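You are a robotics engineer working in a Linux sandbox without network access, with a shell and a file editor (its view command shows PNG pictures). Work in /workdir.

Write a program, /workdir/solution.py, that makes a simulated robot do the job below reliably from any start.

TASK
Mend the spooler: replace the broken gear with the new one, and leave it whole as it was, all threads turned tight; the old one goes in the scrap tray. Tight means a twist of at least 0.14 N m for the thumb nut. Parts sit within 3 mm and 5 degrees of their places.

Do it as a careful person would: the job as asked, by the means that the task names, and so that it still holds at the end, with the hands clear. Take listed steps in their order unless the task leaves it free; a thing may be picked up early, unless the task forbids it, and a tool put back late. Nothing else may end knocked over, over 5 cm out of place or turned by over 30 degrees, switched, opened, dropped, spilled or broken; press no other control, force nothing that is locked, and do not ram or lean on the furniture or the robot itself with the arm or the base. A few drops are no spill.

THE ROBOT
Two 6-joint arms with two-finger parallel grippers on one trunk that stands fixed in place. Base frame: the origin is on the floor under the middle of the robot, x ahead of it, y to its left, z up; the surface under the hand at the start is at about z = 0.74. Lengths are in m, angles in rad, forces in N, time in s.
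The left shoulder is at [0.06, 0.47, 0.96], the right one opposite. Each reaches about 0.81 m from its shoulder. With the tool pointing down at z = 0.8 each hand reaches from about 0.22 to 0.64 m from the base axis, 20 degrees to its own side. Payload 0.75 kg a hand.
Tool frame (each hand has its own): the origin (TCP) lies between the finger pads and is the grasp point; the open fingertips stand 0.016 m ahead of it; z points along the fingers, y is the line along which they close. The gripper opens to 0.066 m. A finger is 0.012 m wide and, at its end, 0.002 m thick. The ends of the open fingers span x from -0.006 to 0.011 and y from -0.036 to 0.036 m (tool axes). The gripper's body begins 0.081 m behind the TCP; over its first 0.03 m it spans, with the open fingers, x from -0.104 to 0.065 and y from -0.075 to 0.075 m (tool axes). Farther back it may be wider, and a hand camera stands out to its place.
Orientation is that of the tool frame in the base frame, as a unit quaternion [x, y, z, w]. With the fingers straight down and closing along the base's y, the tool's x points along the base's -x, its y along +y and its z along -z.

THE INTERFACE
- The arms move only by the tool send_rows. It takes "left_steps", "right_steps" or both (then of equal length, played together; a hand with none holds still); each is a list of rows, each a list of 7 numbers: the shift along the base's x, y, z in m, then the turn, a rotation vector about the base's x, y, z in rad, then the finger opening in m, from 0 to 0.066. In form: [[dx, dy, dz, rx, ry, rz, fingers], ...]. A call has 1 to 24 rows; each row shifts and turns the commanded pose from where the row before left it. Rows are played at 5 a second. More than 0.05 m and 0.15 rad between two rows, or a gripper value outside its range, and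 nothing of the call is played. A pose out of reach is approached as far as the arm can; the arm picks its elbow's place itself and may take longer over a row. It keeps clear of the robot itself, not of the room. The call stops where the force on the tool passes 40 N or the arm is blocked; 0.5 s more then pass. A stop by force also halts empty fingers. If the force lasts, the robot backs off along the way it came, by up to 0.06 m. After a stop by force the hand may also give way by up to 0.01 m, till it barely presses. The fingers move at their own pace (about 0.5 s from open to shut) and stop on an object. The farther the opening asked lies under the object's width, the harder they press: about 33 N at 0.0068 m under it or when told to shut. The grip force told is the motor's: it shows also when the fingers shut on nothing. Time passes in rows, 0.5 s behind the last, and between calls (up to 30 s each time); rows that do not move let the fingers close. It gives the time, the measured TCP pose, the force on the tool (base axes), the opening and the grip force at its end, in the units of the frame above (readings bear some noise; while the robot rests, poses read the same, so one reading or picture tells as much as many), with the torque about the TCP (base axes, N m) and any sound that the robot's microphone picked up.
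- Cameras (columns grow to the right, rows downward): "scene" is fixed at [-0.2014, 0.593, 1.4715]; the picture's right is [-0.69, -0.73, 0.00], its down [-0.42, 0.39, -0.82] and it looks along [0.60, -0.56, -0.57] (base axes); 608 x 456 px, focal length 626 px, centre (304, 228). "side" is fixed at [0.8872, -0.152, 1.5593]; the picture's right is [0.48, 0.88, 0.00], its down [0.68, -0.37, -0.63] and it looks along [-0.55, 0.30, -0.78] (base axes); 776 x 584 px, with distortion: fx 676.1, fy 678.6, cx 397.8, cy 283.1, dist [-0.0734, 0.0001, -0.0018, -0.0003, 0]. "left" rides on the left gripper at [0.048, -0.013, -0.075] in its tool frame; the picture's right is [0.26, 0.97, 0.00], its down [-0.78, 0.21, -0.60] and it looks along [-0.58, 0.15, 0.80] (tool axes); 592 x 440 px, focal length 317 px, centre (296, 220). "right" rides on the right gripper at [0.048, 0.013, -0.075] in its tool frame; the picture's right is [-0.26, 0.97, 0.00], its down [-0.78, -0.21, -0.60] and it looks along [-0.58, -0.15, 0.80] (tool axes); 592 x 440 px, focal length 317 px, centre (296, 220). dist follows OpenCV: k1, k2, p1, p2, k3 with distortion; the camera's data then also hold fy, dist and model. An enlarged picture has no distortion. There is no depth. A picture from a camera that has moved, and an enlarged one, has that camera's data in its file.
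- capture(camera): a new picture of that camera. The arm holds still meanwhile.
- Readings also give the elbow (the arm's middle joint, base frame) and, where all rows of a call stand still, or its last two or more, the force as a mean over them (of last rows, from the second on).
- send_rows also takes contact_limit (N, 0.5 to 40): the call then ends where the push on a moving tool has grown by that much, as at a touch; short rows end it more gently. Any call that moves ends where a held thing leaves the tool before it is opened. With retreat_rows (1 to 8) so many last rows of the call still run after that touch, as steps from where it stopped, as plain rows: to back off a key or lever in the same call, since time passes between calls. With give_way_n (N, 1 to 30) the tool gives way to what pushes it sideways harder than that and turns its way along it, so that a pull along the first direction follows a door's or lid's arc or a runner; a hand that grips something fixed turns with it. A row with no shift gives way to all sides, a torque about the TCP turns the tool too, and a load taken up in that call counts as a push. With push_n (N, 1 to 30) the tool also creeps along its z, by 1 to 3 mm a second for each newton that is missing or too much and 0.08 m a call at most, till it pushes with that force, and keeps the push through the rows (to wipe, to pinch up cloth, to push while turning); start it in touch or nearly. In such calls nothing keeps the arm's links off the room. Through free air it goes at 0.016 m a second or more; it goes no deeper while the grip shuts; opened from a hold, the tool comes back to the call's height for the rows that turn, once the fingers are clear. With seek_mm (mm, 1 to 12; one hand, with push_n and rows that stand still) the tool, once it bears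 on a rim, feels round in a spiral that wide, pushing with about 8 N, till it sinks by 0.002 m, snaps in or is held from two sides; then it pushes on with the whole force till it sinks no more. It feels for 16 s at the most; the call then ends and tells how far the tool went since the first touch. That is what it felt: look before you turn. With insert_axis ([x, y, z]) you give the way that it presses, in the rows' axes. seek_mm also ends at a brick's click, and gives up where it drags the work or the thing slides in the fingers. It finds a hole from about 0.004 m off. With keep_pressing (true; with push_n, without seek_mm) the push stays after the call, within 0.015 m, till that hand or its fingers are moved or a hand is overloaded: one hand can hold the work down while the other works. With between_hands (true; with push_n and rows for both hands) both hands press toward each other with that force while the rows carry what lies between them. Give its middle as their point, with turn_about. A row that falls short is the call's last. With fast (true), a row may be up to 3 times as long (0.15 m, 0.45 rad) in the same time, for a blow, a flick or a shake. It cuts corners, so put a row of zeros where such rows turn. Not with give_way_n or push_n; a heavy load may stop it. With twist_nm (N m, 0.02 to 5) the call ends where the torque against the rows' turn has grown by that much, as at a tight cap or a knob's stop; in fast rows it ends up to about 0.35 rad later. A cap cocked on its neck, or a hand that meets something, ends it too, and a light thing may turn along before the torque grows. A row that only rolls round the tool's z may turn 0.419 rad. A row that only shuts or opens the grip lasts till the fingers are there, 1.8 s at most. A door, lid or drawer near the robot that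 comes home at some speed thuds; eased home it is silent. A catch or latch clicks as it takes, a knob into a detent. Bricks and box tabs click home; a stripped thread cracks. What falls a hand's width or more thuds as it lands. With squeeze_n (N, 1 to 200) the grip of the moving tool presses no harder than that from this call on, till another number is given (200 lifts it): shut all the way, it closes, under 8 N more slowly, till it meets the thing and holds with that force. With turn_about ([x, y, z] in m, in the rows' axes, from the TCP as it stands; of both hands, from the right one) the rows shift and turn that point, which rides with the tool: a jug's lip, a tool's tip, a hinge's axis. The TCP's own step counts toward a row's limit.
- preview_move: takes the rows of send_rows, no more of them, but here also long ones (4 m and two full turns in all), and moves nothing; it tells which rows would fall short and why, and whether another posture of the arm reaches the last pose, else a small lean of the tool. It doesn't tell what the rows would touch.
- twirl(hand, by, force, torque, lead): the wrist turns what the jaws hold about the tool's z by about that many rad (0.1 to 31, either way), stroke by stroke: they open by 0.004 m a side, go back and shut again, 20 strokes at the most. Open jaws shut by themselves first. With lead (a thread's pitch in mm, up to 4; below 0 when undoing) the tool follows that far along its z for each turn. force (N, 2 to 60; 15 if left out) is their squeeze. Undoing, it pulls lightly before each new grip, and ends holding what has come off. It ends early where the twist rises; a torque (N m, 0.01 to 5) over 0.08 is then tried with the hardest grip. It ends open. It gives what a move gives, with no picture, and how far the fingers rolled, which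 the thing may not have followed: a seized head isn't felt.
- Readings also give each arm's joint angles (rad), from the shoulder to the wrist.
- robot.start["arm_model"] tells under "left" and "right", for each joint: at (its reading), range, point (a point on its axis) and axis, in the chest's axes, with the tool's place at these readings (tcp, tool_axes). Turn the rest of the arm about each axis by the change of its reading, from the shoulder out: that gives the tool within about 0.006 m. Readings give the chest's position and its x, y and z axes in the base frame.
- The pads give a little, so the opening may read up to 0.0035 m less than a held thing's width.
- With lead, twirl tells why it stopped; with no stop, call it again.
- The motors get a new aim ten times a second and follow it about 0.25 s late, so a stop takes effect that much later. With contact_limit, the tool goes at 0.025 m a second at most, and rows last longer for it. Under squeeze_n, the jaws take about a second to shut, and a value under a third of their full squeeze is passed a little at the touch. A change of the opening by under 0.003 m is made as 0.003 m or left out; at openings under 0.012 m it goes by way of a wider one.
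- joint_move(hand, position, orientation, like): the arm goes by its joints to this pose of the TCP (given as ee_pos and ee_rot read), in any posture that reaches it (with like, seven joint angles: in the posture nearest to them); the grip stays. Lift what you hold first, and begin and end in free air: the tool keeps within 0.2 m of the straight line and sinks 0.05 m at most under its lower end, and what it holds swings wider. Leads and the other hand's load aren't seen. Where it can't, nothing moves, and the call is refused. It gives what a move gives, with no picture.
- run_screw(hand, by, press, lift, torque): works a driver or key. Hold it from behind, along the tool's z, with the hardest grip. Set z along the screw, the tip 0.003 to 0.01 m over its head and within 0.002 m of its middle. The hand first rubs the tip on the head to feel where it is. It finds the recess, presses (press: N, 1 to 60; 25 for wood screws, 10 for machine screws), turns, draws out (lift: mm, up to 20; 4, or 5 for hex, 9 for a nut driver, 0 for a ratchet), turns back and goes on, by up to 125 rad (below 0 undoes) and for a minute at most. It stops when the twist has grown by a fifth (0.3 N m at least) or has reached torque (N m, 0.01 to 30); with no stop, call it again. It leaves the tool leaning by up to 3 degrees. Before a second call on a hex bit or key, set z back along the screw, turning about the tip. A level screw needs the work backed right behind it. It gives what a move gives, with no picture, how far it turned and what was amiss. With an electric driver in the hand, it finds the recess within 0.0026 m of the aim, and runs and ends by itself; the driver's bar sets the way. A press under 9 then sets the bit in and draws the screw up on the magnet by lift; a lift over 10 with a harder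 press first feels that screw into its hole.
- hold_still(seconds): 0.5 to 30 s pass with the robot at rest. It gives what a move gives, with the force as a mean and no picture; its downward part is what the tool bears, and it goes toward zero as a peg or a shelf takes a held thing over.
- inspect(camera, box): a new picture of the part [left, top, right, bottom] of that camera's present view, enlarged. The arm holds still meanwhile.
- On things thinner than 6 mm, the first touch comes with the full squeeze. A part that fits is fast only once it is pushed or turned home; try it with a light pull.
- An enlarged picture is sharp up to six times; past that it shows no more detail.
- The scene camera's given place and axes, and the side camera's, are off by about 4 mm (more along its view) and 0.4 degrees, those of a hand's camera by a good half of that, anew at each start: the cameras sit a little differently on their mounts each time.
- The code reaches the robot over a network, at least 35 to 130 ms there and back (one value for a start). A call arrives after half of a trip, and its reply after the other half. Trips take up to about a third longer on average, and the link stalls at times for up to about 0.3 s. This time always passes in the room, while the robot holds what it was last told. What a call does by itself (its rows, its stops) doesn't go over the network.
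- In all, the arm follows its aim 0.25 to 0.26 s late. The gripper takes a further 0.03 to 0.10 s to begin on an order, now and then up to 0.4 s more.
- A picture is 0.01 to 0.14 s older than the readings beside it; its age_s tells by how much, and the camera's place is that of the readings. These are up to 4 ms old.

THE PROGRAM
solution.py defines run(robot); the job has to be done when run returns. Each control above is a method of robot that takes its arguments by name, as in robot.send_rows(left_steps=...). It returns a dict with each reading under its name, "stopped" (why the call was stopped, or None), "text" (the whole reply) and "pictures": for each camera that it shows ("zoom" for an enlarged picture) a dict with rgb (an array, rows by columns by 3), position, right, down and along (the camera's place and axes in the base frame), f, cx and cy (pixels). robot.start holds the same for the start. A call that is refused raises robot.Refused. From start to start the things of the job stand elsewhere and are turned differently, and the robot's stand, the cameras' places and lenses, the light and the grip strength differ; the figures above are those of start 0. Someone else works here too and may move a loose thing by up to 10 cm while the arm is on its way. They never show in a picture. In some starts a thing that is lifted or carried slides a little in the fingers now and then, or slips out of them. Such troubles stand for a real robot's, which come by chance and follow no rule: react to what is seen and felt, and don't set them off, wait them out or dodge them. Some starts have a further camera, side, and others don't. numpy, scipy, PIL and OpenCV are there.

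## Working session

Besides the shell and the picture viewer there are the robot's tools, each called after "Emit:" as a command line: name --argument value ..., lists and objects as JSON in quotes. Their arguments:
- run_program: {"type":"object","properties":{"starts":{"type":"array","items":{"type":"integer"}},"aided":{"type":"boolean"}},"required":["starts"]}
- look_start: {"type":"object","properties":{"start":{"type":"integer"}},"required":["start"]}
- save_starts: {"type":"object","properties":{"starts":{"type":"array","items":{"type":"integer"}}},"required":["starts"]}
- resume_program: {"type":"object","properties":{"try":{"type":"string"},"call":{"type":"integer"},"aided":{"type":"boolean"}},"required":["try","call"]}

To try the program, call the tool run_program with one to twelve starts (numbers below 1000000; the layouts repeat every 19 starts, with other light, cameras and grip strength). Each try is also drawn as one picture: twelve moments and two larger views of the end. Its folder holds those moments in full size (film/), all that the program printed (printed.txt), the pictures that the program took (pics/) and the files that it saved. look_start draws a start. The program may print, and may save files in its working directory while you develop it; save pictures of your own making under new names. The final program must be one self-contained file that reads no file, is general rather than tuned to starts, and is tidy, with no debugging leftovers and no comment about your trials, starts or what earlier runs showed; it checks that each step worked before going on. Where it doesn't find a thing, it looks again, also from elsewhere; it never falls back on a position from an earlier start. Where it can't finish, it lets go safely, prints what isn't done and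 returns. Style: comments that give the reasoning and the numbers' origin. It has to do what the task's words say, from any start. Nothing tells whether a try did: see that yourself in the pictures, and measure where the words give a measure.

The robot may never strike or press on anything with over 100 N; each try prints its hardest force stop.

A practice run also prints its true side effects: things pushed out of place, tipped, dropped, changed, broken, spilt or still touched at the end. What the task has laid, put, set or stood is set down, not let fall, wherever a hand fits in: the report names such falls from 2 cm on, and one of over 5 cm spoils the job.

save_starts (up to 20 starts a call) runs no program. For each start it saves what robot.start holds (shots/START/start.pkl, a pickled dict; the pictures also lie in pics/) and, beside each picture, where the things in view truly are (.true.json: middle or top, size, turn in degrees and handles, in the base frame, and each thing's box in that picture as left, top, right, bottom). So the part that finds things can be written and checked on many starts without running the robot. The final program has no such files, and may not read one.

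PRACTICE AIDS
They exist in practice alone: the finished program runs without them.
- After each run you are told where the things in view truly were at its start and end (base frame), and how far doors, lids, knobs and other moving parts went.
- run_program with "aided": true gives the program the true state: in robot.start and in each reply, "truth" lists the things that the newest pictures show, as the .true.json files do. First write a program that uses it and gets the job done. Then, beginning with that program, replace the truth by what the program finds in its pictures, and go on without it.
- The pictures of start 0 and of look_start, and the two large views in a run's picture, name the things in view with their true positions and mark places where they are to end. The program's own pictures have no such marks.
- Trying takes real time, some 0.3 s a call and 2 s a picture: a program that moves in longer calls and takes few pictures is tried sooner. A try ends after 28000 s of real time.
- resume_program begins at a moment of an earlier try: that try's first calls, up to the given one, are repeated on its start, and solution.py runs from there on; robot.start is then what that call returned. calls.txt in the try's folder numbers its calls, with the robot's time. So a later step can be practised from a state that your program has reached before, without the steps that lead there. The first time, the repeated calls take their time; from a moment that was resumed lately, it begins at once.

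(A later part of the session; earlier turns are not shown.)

```bash
cd /workdir && cat src/h_job.py
```

```text
# ---------------------------------------------------------------- finding things

class Unfinished(Exception):
    """The job cannot be carried on."""


class Scout(Planner):
    # Places for looking over the table with the left hand, mirrored for the right: x, y, lean.
    # The fingers hide half of a picture, so it takes several to cover all that a hand can reach.
    STATIONS = ((0.30, 0.12, 10), (0.30, 0.10, -15), (0.32, 0.32, -15), (0.34, 0.30, 10))

    located = False

    def station(self, hand, number, turn):
        x, y, lean = self.STATIONS[number]
        side = np.sign(hand.shoulder[1])
        return facing((x, side * y, self.B[2, 3] + 0.33), side * turn, lean * DEG)

    def begin(self):
        """Find the spooler, and by it the errors of both hands."""
        for hand in self.hands:
            hand.anchor(max(1.04 - hand.tool[2, 3], 10 * MM))
        for hand in self.hands:
            self.withdraw(hand)
        for hand in self.hands:
            for number in range(len(self.STATIONS)):
                self.travel(hand, self.station(hand, number, 0))
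                if self.find_mount(hand):
                    break
            else:
                raise Unfinished(f"the {hand.side} camera does not show its fingers")
        self.find_spooler()
        for hand in self.hands:
            seen = 0
            for turn in np.array([0, 45, -45, 20, -20]) * DEG:
                if seen < 3:
                    self.travel(hand, self.viewpoint(hand, self.B[:3, 3] + 0.02 * UP, 0.19, turn))
                    seen += self.look(hand, reach=30 if seen else 70)
            if not seen:
                raise Retry(f"the {hand.side} camera does not show the spooler")
        self.located = True
        return True

    def find_spooler(self):
        for turn in np.array([0, -30, 30]) * DEG:
            for hand in self.hands[::-1]:    # each by itself: their errors differ and are not known yet
                shots = []
                for number in range(len(self.STATIONS)):
                    self.travel(hand, self.station(hand, number, turn))
                    shots.append((hand.picture(), hand.camera, self.own_fingers(hand)))
                    score, B = Chart(shots, self.B[2, 3]).find(self.assembly(), np.arange(0, 360, 6) * DEG, 20)
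                    if score > 0.28:
                        self.B = B
                        return
        raise Unfinished("the spooler was not found")

    def shot(self, hand, T):
        self.travel(hand, T, None if hand.held else OPEN)
        self.look(hand)
        held = [hand.held.mesh.moved(inv(hand.mount) @ hand.held.grip)] if hand.held else []
        return self.views[0], hand.camera, self.own_fingers(hand) + held

    def masked(self, shots):
        """The shots with all that is known on the table added to what hides."""
        return [(view, camera, hiding + [t.mesh.moved(inv(camera) @ self.place(t)) for t in self.placed()])
                for view, camera, hiding in shots]

    def shots_of(self, point, distance, turns):
        hand = min(self.hands, key=lambda hand: norm(point - hand.shoulder) - 0.1 * (hand is self.active))
        return [self.shot(hand, self.viewpoint(hand, point, distance, turn * DEG)) for turn in turns]

    def proposals(self, thing, shots):
        """Ways in which a lost thing may lie, each with its slack: on the table or, if it has been
        handled, also on one of the other things or back on its seat."""
        tiers, found = [(Chart(self.masked(shots), self.B[2, 3]), 0, True, LYING)], []
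        if thing.last is not None and isinstance(thing, Part):
            chart, near = Chart(shots, self.B[2, 3]), self.room() < 15 * MM
            tiers += [(chart, height * MM, near, FALLEN) for height in (5, 18, 32)]
            found += [(raised(T, height), FALLEN) for T in (thing.seat, shift(z=thing.seat[2, 3] - thing.last[2, 3]) @ thing.last)
                      for height in (0, thing.engaged / 2, thing.engaged)]
        for chart, height, allowed, slack in tiers:
            for rest in thing.rests:
                score, T = chart.find(thing.mesh.moved(rest), thing.turns(rest), 6, height, allowed)
                T = inv(self.B) @ T
                if score > 0.2:
                    found.append((shift(*T[:2, 3], height) @ spin(z=yaw_of(T)) @ rest, slack))
        return found

    def judge(self, thing, T, slack, shots):
        """Fit a pose to one shot after the other, and then once more for the score: the number of
        outline points on edges, less the quarter that finds one by chance. Each shot's camera may
        be off by about 1.5 mm."""
        shake = np.diag(np.repeat([1.5 * MM, 0.7 * DEG], 3) ** 2)
        S, spread, fits = self.B @ T, np.linalg.inv(doubt_from(slack, np.eye(3))), []
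        for view, camera, hiding in shots * 2:
            R = np.kron(np.eye(2), camera[:3, :3])
            fits.append(Guess(thing.mesh, inv(camera) @ S, R.T @ np.linalg.inv(spread + shake) @ R))
            fit([view], fits[-1:], hiding, camera[2, :3], (10, 5, 3, 2))
            if fits[-1].seen:
                S, spread = camera @ fits[-1].T, R @ fits[-1].covariance @ R.T
        count, shown = np.sum([(g.count, g.shown) for g in fits[len(shots):]], 0)
        step = gap(inv(self.B) @ S, T) * (np.array(slack) >= 2)
        return (count - shown / 4) * (1.15 if slack == LYING else 1), count / max(shown, 1), nudged(T, step), slack

    def pick_out(self, thing, shots):
        """Seek a lost thing in these shots, and make sure of it and of its pose from nearby."""
        def ranked(shots, more=()):
            masked = self.masked(shots)
            judged = [self.judge(thing, T, slack, masked) for T, slack in (*self.proposals(thing, shots), *more)]
            return sorted((j for j in judged if j[0] > 0), key=lambda j: -j[0])

        visited = []
        for _, _, T, slack in ranked(shots):
            point = apply(self.B @ T, thing.middle)
            if len(visited) < 2 and all(norm(point - other) > 0.04 for other in visited):
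                visited.append(point)
                for score, support, T, slack in ranked(self.shots_of(point, 0.09 + thing.radius, (0, 60)), [(T, slack)])[:1]:
                    if score > 15 and support > 0.3:
                        thing.T = thing.last = T
                        thing.slack = LYING if slack == LYING else FREE
                        return

    def find_leaflet(self, shots):
        """It is only in the way, so its colour is enough: paper, with table before and beside it.
        It stands behind the spooler, if at all; the floor beside the table has its colour too."""
        points, colours, _ = top_view(leaflet(60))
        beside = [(20 * MM, y * MM, 0) for y in (-250, -230, 230, 250)] * 4
        before = [(-12 * MM, y * MM, 0) for y in range(-200, 201, 12)]
        behind = (abs(Chart.GRID - self.B[:2, 3] - (0.16, 0)) < (0.13, 0.25)).all(-1)
        score, T = Chart(self.masked(shots), self.B[2, 3]).scan((points, colours, np.array(beside + before)),
                                          np.arange(-30, 31, 2) * DEG, behind)[0]
        if score > 0.3:
            self.leaflet.T = inv(self.B) @ T

    def find_lost(self, things=None):
        """Find what is lost: first near where it was, then all over the table."""
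        def missing():
            return [thing for thing in self.lost() if thing in (things or self.things)]

        for thing in missing():
            if thing.last is not None:
                point = apply(self.B @ thing.last, thing.middle) * (1, 1, 0) + self.B[2, 3] * UP
                self.pick_out(thing, self.shots_of(point, 0.25, (0, 60, -60)))
        for turn in np.array([0, -35, 35]) * DEG:
            if missing():
                hands = sorted(self.hands, key=lambda hand: hand is not self.active)
                shots = [self.shot(hand, self.station(hand, number, turn))
                         for hand in hands for number in range(len(self.STATIONS))]
                if self.bare is None:
                    self.find_leaflet(shots)
                    self.bare = Chart(self.masked(shots), self.B[2, 3]).bare()
                for thing in missing():
                    self.pick_out(thing, shots)
        if missing():
            raise Unfinished("not found: the " + ", the ".join(thing.name for thing in missing()))


# ---------------------------------------------------------------- the job

class Mechanic(Scout):
    STROKE = 2.6    # the roll joint ends at 3.05 rad either way
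    LEAD = 1 * MM   # the nut has an M6 thread

    def persist(self, attempt):
        """Repeat an attempt till it tells of success. Whatever goes wrong, the next one starts
        from what is then seen and felt."""
        troubled = False
        for _ in range(12):
            try:
                if troubled:
                    self.recover()
                troubled = False
                if self.located:
                    self.take_stock()
                if attempt():
                    return
            except (Retry, self.robot.Refused) as trouble:
                print("Trying again:", trouble)
                troubled = True
        raise Unfinished("too many attempts have failed")

    def bring(self, part, aims, finish):
        """Take a part to one of the poses that aims() lists with their costs, and finish there.
        Where no grip serves both ends, the part is set down between and taken anew."""
        onward = apply(self.B, aims()[0][0][:3, 3])
        if part.T is not None:
            choice = self.plan(part, *aims()) or self.relay(part, onward)
            if not choice:
                raise Unfinished(f"no grip reaches the {part.name}")
            self.pick(choice[0], part, choice[1])
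            self.take_stock()
        choice = self.plan(part, *aims())
        if choice and finish(choice[0], part, choice[2]):
            return True
        if part.T is None:
            choice = self.relay(part, onward)
            if not choice:
                raise Unfinished(f"no place to set down the {part.name}")
            self.lay(choice[0], part, choice[2])
        return False

    def take_stock(self):
        """With a part in hand, only the tray is worth a search."""
        carried = self.active and self.active.held
        if not carried or carried is self.old:
            self.find_lost([self.tray] if carried else None)
        if self.nut.T is not None and self.nut.slack == FREE and self.on_stud():
            self.nut.T, self.nut.slack = raised(self.nut.seat, self.nut.T[2, 3] - self.nut.seat[2, 3]), THREADED

    def recover(self):
        """Back off upward, letting go of what is not carried."""
        hand = self.active
        if hand is None:
            return
        if hand.lost_hold():
            part, hand.held = hand.held, None
            part.last = inv(self.B) @ hand.tool @ part.grip
        hand.relax()
        if not hand.held and hand.order == 0:
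            hand.grip(hand.width + 14 * MM)
        hand.go(hand.within_reach(raised(hand.tool, 30 * MM)), pace=6 * MM)
        hand.anchor(10 * MM)

    # -------- taking

    def pick(self, hand, part, grip):
        threaded = part is self.nut and self.on_stud()
        self.reach_for(hand, part, self.nut_grip(hand, self.STROKE) if threaded else grip)
        if threaded:
            self.unscrew(hand)
        else:
            hand.held, part.T = part, None
        rise = 8 * MM + (part.engaged if part.slack != LYING else 10 * MM)
        hand.go(hand.within_reach(raised(hand.tool, rise)), pace=4 * MM)
        self.look(hand, part)

    def reach_for(self, hand, part, grip):
        def goal(height):
            return raised(hand.within_reach(self.place(part) @ grip), height)

        planned, part.hold = part.T, apply(grip, (2 * MM, 0, 11 * MM))
        self.travel(hand, goal(0) @ shift(z=-0.07), part.opening)
        self.sight(hand, part, 40)
        if norm(gap(part.T, planned)[:3]) > 8 * MM:
            raise Retry(f"the {part.name} is not where it was")
        hand.go(goal(18 * MM), pace=0.015)
        hand.settle(goal(18 * MM), across=1.5 * MM, height=3 * MM)
        self.sight(hand, part)
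        self.close_on(hand, part, goal(0))

    def sight(self, hand, thing, reach=0):
        """Look at a thing that has to be there."""
        if not self.look(hand, thing, reach) and not (thing.T is not None and self.look(hand, thing, 40)):
            if thing.slack in (LYING, FREE):
                thing.T = None
                raise Retry(f"the {thing.name} is not where it was")
            if not self.guesses[self.plate].seen:
                raise Retry("the spooler does not show")

    def close_on(self, hand, part, T):
        left = hand.advance(T, step=3 * MM)
        if left > 2.5 * MM:
            raise Retry(f"the fingers met something on the way to the {part.name}")
        T = raised(T, max(left, 0))
        hand.settle(T, across=1 * MM, height=1.2 * MM, tries=8)
        if norm(gap(T, hand.tool)[:3]) > 3 * MM:
            raise Retry(f"the fingers did not come to rest at the {part.name}")
        hand.relax()
        hand.grip(0)
        part.grip = inv(hand.tool) @ self.place(part)
        if abs(hand.width - part.width) > 5 * MM:
            part.T = None
            raise Retry(f"the fingers missed the {part.name}")

    # -------- setting down

    def carrying(self, hand, target, height):
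        """The tool pose that holds the part this high over the target."""
        grip = hand.held.grip
        return raised(hand.within_reach(self.B @ target @ inv(grip), grip[:3, 3]), height)

    def let_go(self, hand, part, T, slack):
        hand.held, part.T, part.last, part.slack = None, T, T, slack
        hand.grip(part.width + 14 * MM)
        hand.relax()
        hand.go(hand.within_reach(raised(hand.tool, 28 * MM)), pace=5 * MM)

    def lay(self, hand, part, target):
        """Set the part down on the table, or in the tray."""
        goal = partial(self.carrying, hand, target)
        self.travel(hand, goal(20 * MM))
        self.look(hand, part)
        hand.settle(goal(8 * MM), part.grip[:3, 3], across=2 * MM, height=3 * MM)
        # Heights away from the spooler are good to a few mm, so the table is felt for.
        if hand.advance(goal(-5 * MM), part.grip[:3, 3]) > 10 * MM:
            self.bare &= norm(Chart.GRID - apply(self.B @ target, part.middle)[:2]) > 0.04
            raise Retry(f"something lies where the {part.name} was to go")
        self.let_go(hand, part, target, LYING)
        self.sight(hand, part, 30)
        return True

    def park(self, part):
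        if part.T is not None and part.slack == LYING:
            return True
        return self.bring(part, lambda: self.parking(part, part.rests[0], self.B[:3, 3]), self.lay)

    def scrap(self):
        old, tray = self.old, self.tray

        def in_tray():
            turns = np.arange(0, 360, 15) * DEG
            return np.array([tray.T @ shift(z=4 * MM) @ spin(z=turn) for turn in turns]), 0 * turns

        def lay_in(hand, _, target):
            planned = tray.T
            self.travel(hand, self.carrying(hand, target, 0) @ shift(z=-0.06))
            self.sight(hand, tray, 40)
            if norm(gap(tray.T, planned)[:3]) > 10 * MM:
                raise Retry("the tray is not where it was")
            return self.lay(hand, old, tray.T @ inv(planned) @ target)

        def scrapped():
            return old.T is not None and tray.T is not None and \
                (abs(apply(inv(tray.T) @ old.T, old.middle)) < (0.028, 0.038, 0.014)).all()

        if scrapped() or (self.bring(old, in_tray, lay_in) and scrapped()):
            self.things.remove(old)
        return old not in self.things

    # -------- putting together

    def insert(self, hand, part, target, depth=0.0):
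        """Lower the part onto its pins or shaft, till it is within depth of the target.
        A bore catches from 1.3 mm off, about as far as friction scatters a small move. So the
        part is lowered gently, and where it meets a rim it is lifted and aimed anew."""
        goal = partial(self.carrying, hand, target)
        self.travel(hand, goal(part.engaged + 10 * MM))
        left, hand.snapped = part.engaged, False
        for peck in range(18):
            if peck % 3 == 0:
                self.look(hand, part)
                hand.settle(goal(left + 6 * MM), part.grip[:3, 3], height=2 * MM)
                self.look(hand, part)
            aside = shift(*(peck >= 4) * MM * np.array([np.cos(2.4 * peck), np.sin(2.4 * peck)]))
            hand.settle(aside @ goal(left + 4 * MM), part.grip[:3, 3], 0.6 * MM, 2 * MM, tries=3)
            left = hand.advance(aside @ goal(-1 * MM), part.grip[:3, 3]) - 1 * MM
            if left < depth + 2.5 * MM or hand.snapped:
                return
            hand.go(goal(left + 5 * MM), pressing=True)
        raise Retry(f"the {part.name} does not go on")

    def sits(self, hand, part, target):
        """Judge by a fit that is free to find the part anywhere near."""
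        seen = self.look(hand, part)
        if part.T is None or not seen:
            return False
        off = gap(part.T, target)
        if norm(off[:3]) > 2 * MM or norm(off[3:5]) > 2.5 * DEG or (part is self.crank and abs(off[5]) > 3.5 * DEG):
            return False
        part.T, part.slack = target, SEATED
        return True

    def seat(self, hand, part, target):
        self.insert(hand, part, target)
        # Crank and cone snap onto their shafts at about 15 N; at 26 N the fingers slide on them.
        snaps = part in (self.crank, self.cone)
        hand.press(22 if snaps else 4, part.grip[:3, 3])
        hand.relax()
        self.let_go(hand, part, target, FREE)
        return self.sits(hand, part, target) and (hand.snapped or not snaps)

    def mount(self, part):
        # A round part may go on in any turn, though the cone is best left as it was.
        count = 22 if part is self.new else 1 if part.period else 24
        turns = np.arange(count) * 2 * np.pi / count
        targets = np.array([part.seat @ spin(z=turn) for turn in turns]), 3.0 * (part is self.cone) * (turns > 0)
        if part.T is not None and part.slack == THREADED:    # an earlier attempt has left it on its stud
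            hand = self.plan(part, *targets)[0]
            self.reach_for(hand, part, self.nut_grip(hand, -self.STROKE))
            return self.tighten(hand)
        return self.bring(part, lambda: targets, self.screw_on if part is self.nut else self.seat)

    # -------- the nut

    def on_stud(self):
        return norm(self.nut.T[:2, 3]) < 2.5 * MM and lean_of(self.nut.T) < 12 * DEG

    def nut_grip(self, hand, winding):
        T = self.place(self.nut)
        upright = hand.within_reach(T @ self.nut.grips[0], (0, 0, 10 * MM))
        return inv(T) @ hand.wound(upright, winding)

    def nut_height(self, hand):
        """How far the nut is above its seat."""
        T = inv(self.B) @ hand.tool @ self.nut.grip if hand.held else self.nut.T
        return T[2, 3] - self.nut.seat[2, 3]

    def turn_nut(self, hand, angle, **options):
        hand.roll(angle, **options)
        self.nut.T = self.nut.last = raised(self.nut.T, -self.LEAD * angle / (2 * np.pi))

    def regrip(self, hand, winding):
        """Let go of the nut on its stud, roll the wrist back and take it again. The arm may sink
        by some mm in a roll, so the fingertips are first lifted well clear of the cover."""
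        nut = self.nut
        hand.relax()
        hand.grip(nut.opening)
        above = raised(self.place(nut) @ self.nut_grip(hand, hand.winding(hand.q)), 7 * MM)
        hand.settle(above, across=2.5 * MM, height=2 * MM)
        hand.relax()
        hand.roll(winding - hand.winding(hand.q))
        self.look(hand, nut)
        self.close_on(hand, nut, self.place(nut) @ self.nut_grip(hand, winding))

    def unscrew(self, hand):
        nut = self.nut
        nut.slack = THREADED
        for stroke in range(16):
            if stroke:
                self.regrip(hand, self.STROKE)
            self.turn_nut(hand, -2 * self.STROKE)
            if self.nut_height(hand) > 5.9 * MM - 0.1 * MM * stroke:    # the thread lets go at about 6 mm
                # Pull lightly. The fingers may slide instead, so it is the picture that tells.
                hand.advance(raised(hand.tool, 5 * MM), way=1)
                hand.held, on_stud, nut.T = nut, nut.T, None
                if self.look(hand, nut) and self.nut_height(hand) > 8.5 * MM:
                    return
                hand.held, nut.T = None, on_stud
        raise Retry("the thumb nut does not come off")

    def screw_on(self, hand, nut, target):
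        if norm(nut.grip[:2, 3]) > 2 * MM or lean_of(DOWN @ nut.grip) > 4 * DEG:
            return False    # it would wobble as the tool rolls: set it down and take it anew
        target = inv(self.B) @ hand.wound(self.B @ target @ inv(nut.grip), -self.STROKE) @ nut.grip
        self.insert(hand, nut, target, 4.8 * MM)    # it rests 5 to 6 mm high on the thread's start
        nut.T, nut.slack, hand.held = raised(nut.seat, self.nut_height(hand)), THREADED, None
        return self.tighten(hand)

    def tighten(self, hand):
        """A stroke lowers the nut by 0.8 mm, and pictures give its height to 0.5 mm. So it is run
        down in whole strokes to 1.6 mm, and from there on with an eye on the twist."""
        nut, idle = self.nut, []
        for stroke in range(14):
            if stroke:
                self.regrip(hand, -self.STROKE)
            if self.nut_height(hand) > 4 * MM:
                hand.relax()
                hand.press(4, nut.grip[:3, 3])    # a light push lets the thread catch
            if self.nut_height(hand) > 1.6 * MM:
                for _ in range(4):
                    self.turn_nut(hand, self.STROKE / 2, twist_nm=0.15)
                    idle.append(hand.twist)
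            elif self.turn_home(hand, np.median(idle or [0])):
                self.let_go(hand, nut, nut.T, THREADED)
                if self.look(hand, nut) and abs(self.nut_height(hand)) < 1.2 * MM:
                    nut.T, nut.slack = nut.seat, SEATED
                    return True
                break
        nut.slack = SEATED    # so that the next attempt takes it off and starts it anew
        raise Retry("the thumb nut does not screw home")

    def turn_home(self, hand, idle):
        """One stroke in short pieces; tells whether the nut got tight. Once it bears, the twist
        grows by about 0.35 N m a radian. 0.14 N m is asked; the rest covers friction and the
        reading's noise of 0.03. A weak grip slips earlier, and then a longer mean has to do."""
        twists = [0] * 10
        while hand.winding(hand.q) < self.STROKE:
            self.turn_nut(hand, 0.05 if max(twists[-2:]) > 0.1 else 0.2)
            twists.append(idle - hand.twist)
            if np.mean(twists[-3:]) > 0.25 or np.mean(twists[-10:]) > 0.2:
                return True
        return False

    # -------- the whole

    def steps(self):
        """The leaflet's order backward as far as the gear, and forward again."""
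        return ([("finding the spooler", self.begin)]
                + [(f"taking off the {part.name}", partial(self.park, part))
                   for part in (self.cone, self.crank, self.nut, self.cover)]
                + [("putting the broken gear in the scrap tray", self.scrap)]
                + [(f"putting on the {part.name}", partial(self.mount, part))
                   for part in (self.new, self.cover, self.nut, self.crank, self.cone)])


def run(robot):
    mechanic = Mechanic(robot)
    steps = mechanic.steps()
    while steps:
        mechanic.persist(steps[0][1])
        steps.pop(0)
    mechanic.withdraw(mechanic.active)
```

```bash
cd /workdir && cat src/e_arm.py && cat /tmp/t.py
```

```text
# ---------------------------------------------------------------- the arms

DOWN = spin(y=np.pi)        # fingers straight down, closing along y
OPEN = 0.066
JOINTS = [0, 1, 3, 4, 5, 6]  # the readings list a seventh joint that never moves
WRIST = 0.2                  # from the TCP back to the wrist's centre, by the arm's model
REACH = 0.602                # from shoulder to wrist; at 0.606 the elbow is straight


class Retry(Exception):
    """A step went wrong in a way that another attempt may mend."""


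class Chain:
    """The kinematics of one arm, from the robot's own description of it."""

    def __init__(self, model, chest):
        self.rest = np.array(model["at"])[JOINTS]
        self.low, self.high = np.array(model["range"])[JOINTS].T
        self.axes = unit(np.array(model["axis"])[JOINTS]) @ chest[:3, :3].T
        self.points = apply(chest, np.array(model["point"])[JOINTS])
        self.tool = chest @ pose(rot(rotvec(np.array(model["tool_axes"]).T)), model["tcp"])

    def forward(self, q):
        """The tool's pose at these joint angles, and how each joint nudges it."""
        T, axes, points = np.eye(4), np.zeros((6, 3)), np.zeros((6, 3))
        for i, (axis, point) in enumerate(zip(self.axes, self.points)):
            axes[i], points[i] = T[:3, :3] @ axis, T[:3, :3] @ point + T[:3, 3]
            R = rot(axis * (q[i] - self.rest[i]))
            T = T @ pose(R, point - R @ point)
        T = T @ self.tool
        return T, np.c_[np.cross(axes, T[:3, 3] - points), axes].T

    def inverse(self, T, q):
        """Joint angles for the pose T, starting from q. Beyond reach the tool leans."""
        scale = np.array([1, 1, 1, 0.05, 0.05, 0.05])
        for _ in range(40):
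            now, jacobian = self.forward(q)
            J = jacobian * scale[:, None]
            step = np.linalg.solve(J.T @ J + 1e-6 * np.eye(6), J.T @ (gap(T, now) * scale))
            q = q + step * min(1, 0.3 / max(abs(step).max(), 1e-9))
            if abs(step).max() < 1e-5:
                break
        return q


class Hand:
    """One arm. Poses given to it and by it are true ones: the readings, corrected by the joint
    offsets (zero) and the small rest (local) that its camera has shown."""

    # Half the dead band that friction gives each joint (rad), measured by stepping to and fro,
    # and how far the aim is ahead of the joint in the middle of that band.
    PLAY = np.array([2.0, 14.0, 5.0, 1.5, 2.0, 1.5]) * 1e-3
    SAG = np.array([0.0, -16.0, -8.0, 0.0, 0.0, 0.0]) * 1e-3
    STIFFNESS = np.array([280, 280, 280, 120, 120, 17])    # N m/rad, from pressing on the table

    def __init__(self, robot, side):
        self.robot, self.side = robot, side
        start = robot.start
        chest = pose(np.array(start["chest axes"]).T, start["chest position"])
        self.chain = Chain(start["arm_model"][side], chest)
        self.shoulder = self.chain.points[1]
        self.q = self.chain.rest
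        self.zero, self.local = np.zeros(6), np.zeros(6)
        # The motors' aim is not told, so it is tracked: aim = joint + bias + a lead within PLAY.
        self.aim, self.bias = self.chain.tool, self.SAG
        self.told_mount = inv(self.chain.tool) @ View(start["pictures"][side]).camera
        self.mount = self.told_mount    # the camera's true pose in the tool frame
        self.order = OPEN               # the opening last asked for
        self.held, self.snapped, self.pictures = None, False, 1
        self.note(start)

    def note(self, reply):
        """Take in the readings. The joints are rounded coarsely, the position finely: merge them."""
        side = self.side
        q = np.array(reply[side + "_joint angles"])[JOINTS]
        read = pose(Rotation.from_quat(reply[side + "_ee_rot"]).as_matrix(), reply[side + "_ee_pos"])
        self.q = self.merged(q, read, 0.7e-3)
        self.width = reply[side + "_grip_width"]
        self.twist = np.array(reply[side + "_wrist_torque"]) @ read[:3, 2]
        self.force = np.array(reply.get(side + "_mean force", reply[side + "_ft_force"]))
        heard = str(reply.get("heard"))    # a push fit snaps as it goes on, and pops as it comes off
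        self.snapped = heard.rfind("snap") > heard.rfind("pop") or (self.snapped and "pop" not in heard)

    def merged(self, q, read, roughness):
        now, jacobian = self.chain.forward(q)
        weight = 0.7e-3 / np.repeat([0.05 * MM, roughness], 3)
        J = jacobian * weight[:, None]
        return q + np.linalg.solve(J.T @ J + np.eye(6), J.T @ (gap(read, now) * weight))

    @property
    def tool(self):
        return nudged(self.chain.forward(self.q + self.zero)[0], self.local)

    @property
    def camera(self):
        return self.tool @ self.mount

    def angles(self, T, near=None):
        near = self.q if near is None else near
        return self.chain.inverse(nudged(T, -self.local), near + self.zero) - self.zero

    def aimed(self):
        return self.chain.inverse(self.aim, self.q)

    def posture(self, T):
        """Joint angles for a pose far from the present one. The roll joint cannot pass half a turn."""
        q = self.chain.rest.copy()
        now, jacobian = self.chain.forward(q)
        q[5] += rotvec(swing(T[:3, 2], now[:3, 2]) @ T[:3, :3] @ now[:3, :3].T) @ jacobian[3:, 5]
        q = self.angles(T, q)
        return np.r_[q[:5], wrap(q[5])]

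    def winding(self, q):
        """How far the wrist is rolled from its middle, clockwise as seen from above."""
        T, jacobian = self.chain.forward(q)
        return q[5] * (jacobian[3:, 5] @ T[:3, 2])

    def wound(self, T, winding):
        return T @ spin(z=winding - self.winding(self.posture(T)))

    def stretch(self, T):
        """From shoulder to wrist. The upper arm cannot sink below 0.153 rad above level, so the
        way to a lower wrist leads round the elbow and is longer."""
        arm = T[..., :3, 3] - WRIST * T[..., :3, 2] - self.shoulder
        return norm(arm) + 0.31 * np.maximum(0.153 - arm[..., 2] / REACH, 0) ** 2

    def within_reach(self, T, point=(0, 0, 0)):
        """T, leaned about a point that rides with the tool, as far as the arm's length asks."""
        for _ in range(90):
            if self.stretch(T) > REACH:
                lean = 0.5 * DEG * unit(np.cross(T[:3, 2], T[:3, 3] - self.shoulder))
                T = nudged(T @ shift(*point), np.r_[0, 0, 0, lean]) @ inv(shift(*point))
        return T

    def send(self, poses, width=None, turn=0.145, **options):
        """Move the aim through these poses, in rows no longer than the robot takes."""
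        self.order = self.order if width is None else float(np.clip(width, 0, OPEN))
        aims = [self.aim]
        for T in poses:
            last, step = aims[-1], gap(T, aims[-1])
            count = int(max(norm(step[:3]) / 0.048, norm(step[3:]) / turn)) + 1
            aims += [nudged(last, step * (k + 1) / count) for k in range(count)]
        for k in range(0, len(aims) - 1, 24):
            part = aims[k:k + 25]
            rows = [[*map(float, gap(b, a)), self.order] for a, b in zip(part, part[1:])]
            reply = self.robot.send_rows(**{self.side + "_steps": rows}, **options)
            self.note(reply)
            self.aim = part[-1]
            if reply["stopped"] or "out of reach" in reply["text"]:
                self.aim = self.chain.forward(self.q)[0]    # the robot puts the aim about where the tool is
                raise Retry(f"the {self.side} arm stopped: {reply['stopped'] or 'out of reach'}")
            if self.lost_hold():
                raise Retry(f"the {self.held.name} slipped out")

    def anchor(self, rise):
        """Go up by a joint move. Rows only shift the aim; this sets it to a pose that is known."""
        T = self.within_reach(raised(self.chain.forward(self.q)[0], rise))
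        self.note(self.robot.joint_move(hand=self.side, position=T[:3, 3].tolist(),
                                        orientation=Rotation.from_matrix(T[:3, :3]).as_quat().tolist(),
                                        like=np.insert(self.q, 2, 0).tolist()))
        self.aim, self.bias = T, self.SAG

    def lost_hold(self):
        return self.held is not None and self.width < self.held.width - 7 * MM

    def follow(self, path, rest=0, pressing=False, **options):
        """Play a list of joint angles, leading every joint through its dead band."""
        begin = last = self.q
        lead = np.clip(self.aimed() - self.q - self.bias, -self.PLAY, self.PLAY)
        poses = []
        for q in path:
            moving = abs(q - last) > 0.3e-3
            lead = np.where(moving, np.sign(q - last) * self.PLAY, lead)
            last = np.where(moving, q, last)
            poses.append(self.chain.forward(q + self.bias + lead)[0])
        self.send(poses + poses[-1:] * rest, **options)
        if not pressing:
            # A joint that did not budge has more dead band than thought: push it on next time.
            stuck = abs(self.q - begin) < 0.3 * abs(last - begin)
            short = self.aimed() - self.q - self.bias - lead
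            change = np.where(stuck, short + 0.3 * lead, 0.5 * short * (last != begin))
            self.bias = np.clip(self.bias + change, self.SAG - 0.04, self.SAG + 0.04)

    def line(self, goal, pace=0.03):
        start, q, path = self.tool, self.q, []
        step = gap(goal, start)
        count = int(np.ceil(max(norm(step[:3]) / pace, norm(step[3:]) / 0.1, 1)))
        for k in range(1, count + 1):
            q = self.angles(nudged(start, step * k / count), q)
            path.append(q)
        return path

    def go(self, goal, pace=0.03, **options):
        self.follow(self.line(goal, pace), **options)

    def relax(self):
        """Put every joint's aim in the middle of its dead band, so that the tool pushes on nothing."""
        self.bias = np.clip(self.bias, self.SAG - 0.005, self.SAG + 0.005)
        self.send([self.chain.forward(self.q + self.bias)[0]])

    def roll(self, angle, **options):
        """Turn about the fingers' axis; positive is clockwise as seen from above."""
        count = int(abs(angle) / 0.4) + 1
        self.send([self.aim @ spin(z=angle * (k + 1) / count) for k in range(count)], turn=0.41, **options)

    def grip(self, width):
        """Move the fingers alone, till they are there or have stopped; they may start late."""
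        for again in range(3):
            before = self.width
            self.send([self.aim], width)
            if abs(self.width - self.order) < 2 * MM or (again and abs(self.width - before) < 1 * MM):
                break

    def miss(self, goal, point):
        """The step from the tool's pose to the goal, at a point that rides with the tool."""
        return gap(goal @ shift(*point), self.tool @ shift(*point))

    def creep(self, step, point):
        """Shift a point that rides with the tool. The wrist joints move in jerks of about half a
        degree, so they rest and the three big joints do the fine work."""
        T, jacobian = self.chain.forward(self.q + self.zero)
        J = (lever(T[:3, :3] @ point) @ jacobian)[:3, :3]
        turn = np.linalg.solve(J.T @ J + 0.03 ** 2 * np.eye(3), J.T @ step)
        self.follow([self.q + np.r_[turn, 0, 0, 0]])

    def settle(self, goal, point=(0, 0, 0), across=0.8 * MM, height=1.5 * MM, tries=6):
        """Correct till the point is where the goal puts it, unless something is in the way."""
        force = self.force
        for _ in range(tries):
            miss = self.miss(goal, point)
            askew = norm(miss[3:]) > 0.8 * DEG
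            if norm(miss[:2]) < across and abs(miss[2]) < height and not askew:
                return
            if askew or norm(miss[:3]) > 4 * MM:
                self.go(goal)
            else:
                self.creep(miss[:3], point)
            if norm(self.force - force) > 20:
                return self.relax()

    def advance(self, goal, point=(0, 0, 0), way=-1, step=2 * MM):
        """Step down (way 1: up) to the goal, taking out the miss in the other directions too.
        Gives the height that is left where something is in the way.

        The force reading is blurred by friction, and a joint may stick for a step or two in free
        air. So a block is a stall together with some force, or a long stall, or much force."""
        left, stalls = way * self.miss(goal, point)[2], 0
        forces = [self.force[2]]
        for _ in range(40):
            if left < 0.4 * MM:
                break
            miss = self.miss(goal, point)
            miss[2] = way * min(left + 0.3 * MM, step) if stalls == 0 else way * 1.5 * MM
            self.follow([self.angles(nudged(self.tool @ shift(*point), miss) @ shift(*-np.array(point)))])
            before, left = left, way * self.miss(goal, point)[2]
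            stalls = stalls + 1 if before - left < 0.6 * MM else 0
            push = way * (np.median(forces) - self.force[2])
            if (stalls >= 2 and push > 6) or stalls >= 4 or push > 14:
                self.relax()
                break
            if stalls == 0:
                forces.append(self.force[2])
        return left

    def press(self, force, point):
        """Push straight down at a point that rides with the tool, till it has grown by this force
        or something snaps home. Each joint is aimed ahead by what its share of the load asks."""
        T, jacobian = self.chain.forward(self.q + self.zero)
        per_newton = -(lever(T[:3, :3] @ point) @ jacobian)[2] / self.STIFFNESS
        easy, begin = self.force[2], self.aimed()
        for asked in np.arange(4, 1.5 * force + 8, 4):
            if self.force[2] - easy < force and not self.snapped:
                self.send([self.chain.forward(begin + asked * per_newton)[0]] * 3)

    def picture(self, box=None):
        if box is None:
            view = View(self.robot.capture(camera=self.side)["pictures"][self.side])
            # Readings and pictures are both noisy, so the mount that links them is a running mean.
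            self.pictures += 1
            linked = gap(inv(self.chain.forward(self.q)[0]) @ view.camera, self.told_mount)
            linked = np.clip(linked, -0.6 * MM, 0.6 * MM) * [1, 1, 1, 0, 0, 0]
            self.told_mount = nudged(self.told_mount, linked / min(self.pictures, 12))
            self.q = self.merged(self.q, view.camera @ inv(self.told_mount), 0.15e-3)
            return view
        return View(self.robot.inspect(camera=self.side, box=box)["pictures"]["zoom"],
                    592 / (box[2] - box[0]))


def facing(point, heading, lean=0.0):
    """A tool pose with a level closing line. The camera looks toward the heading, and the
    fingers lean that way."""
    return shift(*point) @ spin(z=heading) @ spin(y=-lean) @ DOWN
from dw import *
import time
def log(*a): pass
rng=np.random.default_rng(1)
for s,mark,name in ((37,9,'cone'),(22,9,'cone'),(36,8,'crank'),(28,8,'crank'),(21,7,'nut'),(22,7,'nut')):
  S=pickle.load(open(R(50,s)+'mark%d.pkl'%(mark if s!=37 else 8),'rb'))
  for k in range(1,4):
    b=restore(Dev(Fake([])),S);p=getattr(b,name)
    if k>=len(p.rests): continue
    p.T=shift(*p.T[:2,3])@spin(z=rng.uniform(0,6.3))@p.rests[k];t0=time.time();out=[]
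    count=1 if p.period else 24;turns=np.arange(count)*2*np.pi/count
    aims=np.array([p.seat@spin(z=t) for t in turns]),3.0*(p is b.cone)*(turns>0)
    for it in range(5):
        c=b.plan(p,*aims);done=bool(c);c=c or b.relay(p,b.B[:3,3])
        if not c: out.append('NONE');break
        h,g,T=c;e=[b.place(p)@g,b.B@T@g];q=[h.posture(x) for x in e]
        out.append('%s %.0f>%.0f lean %.0f/%.0f q3 %.1f/%.1f q4 %.1f/%.1f'%(h.side[0],lean_of(p.T)/DEG,lean_of(T)/DEG,*[lean_of(x@DOWN)/DEG for x in e],q[0][3],q[1][3],q[0][4],q[1][4]))
        p.T=T
        if done: break
    print(s,name,' | '.join(out),'%.1fs'%(time.time()-t0))
```

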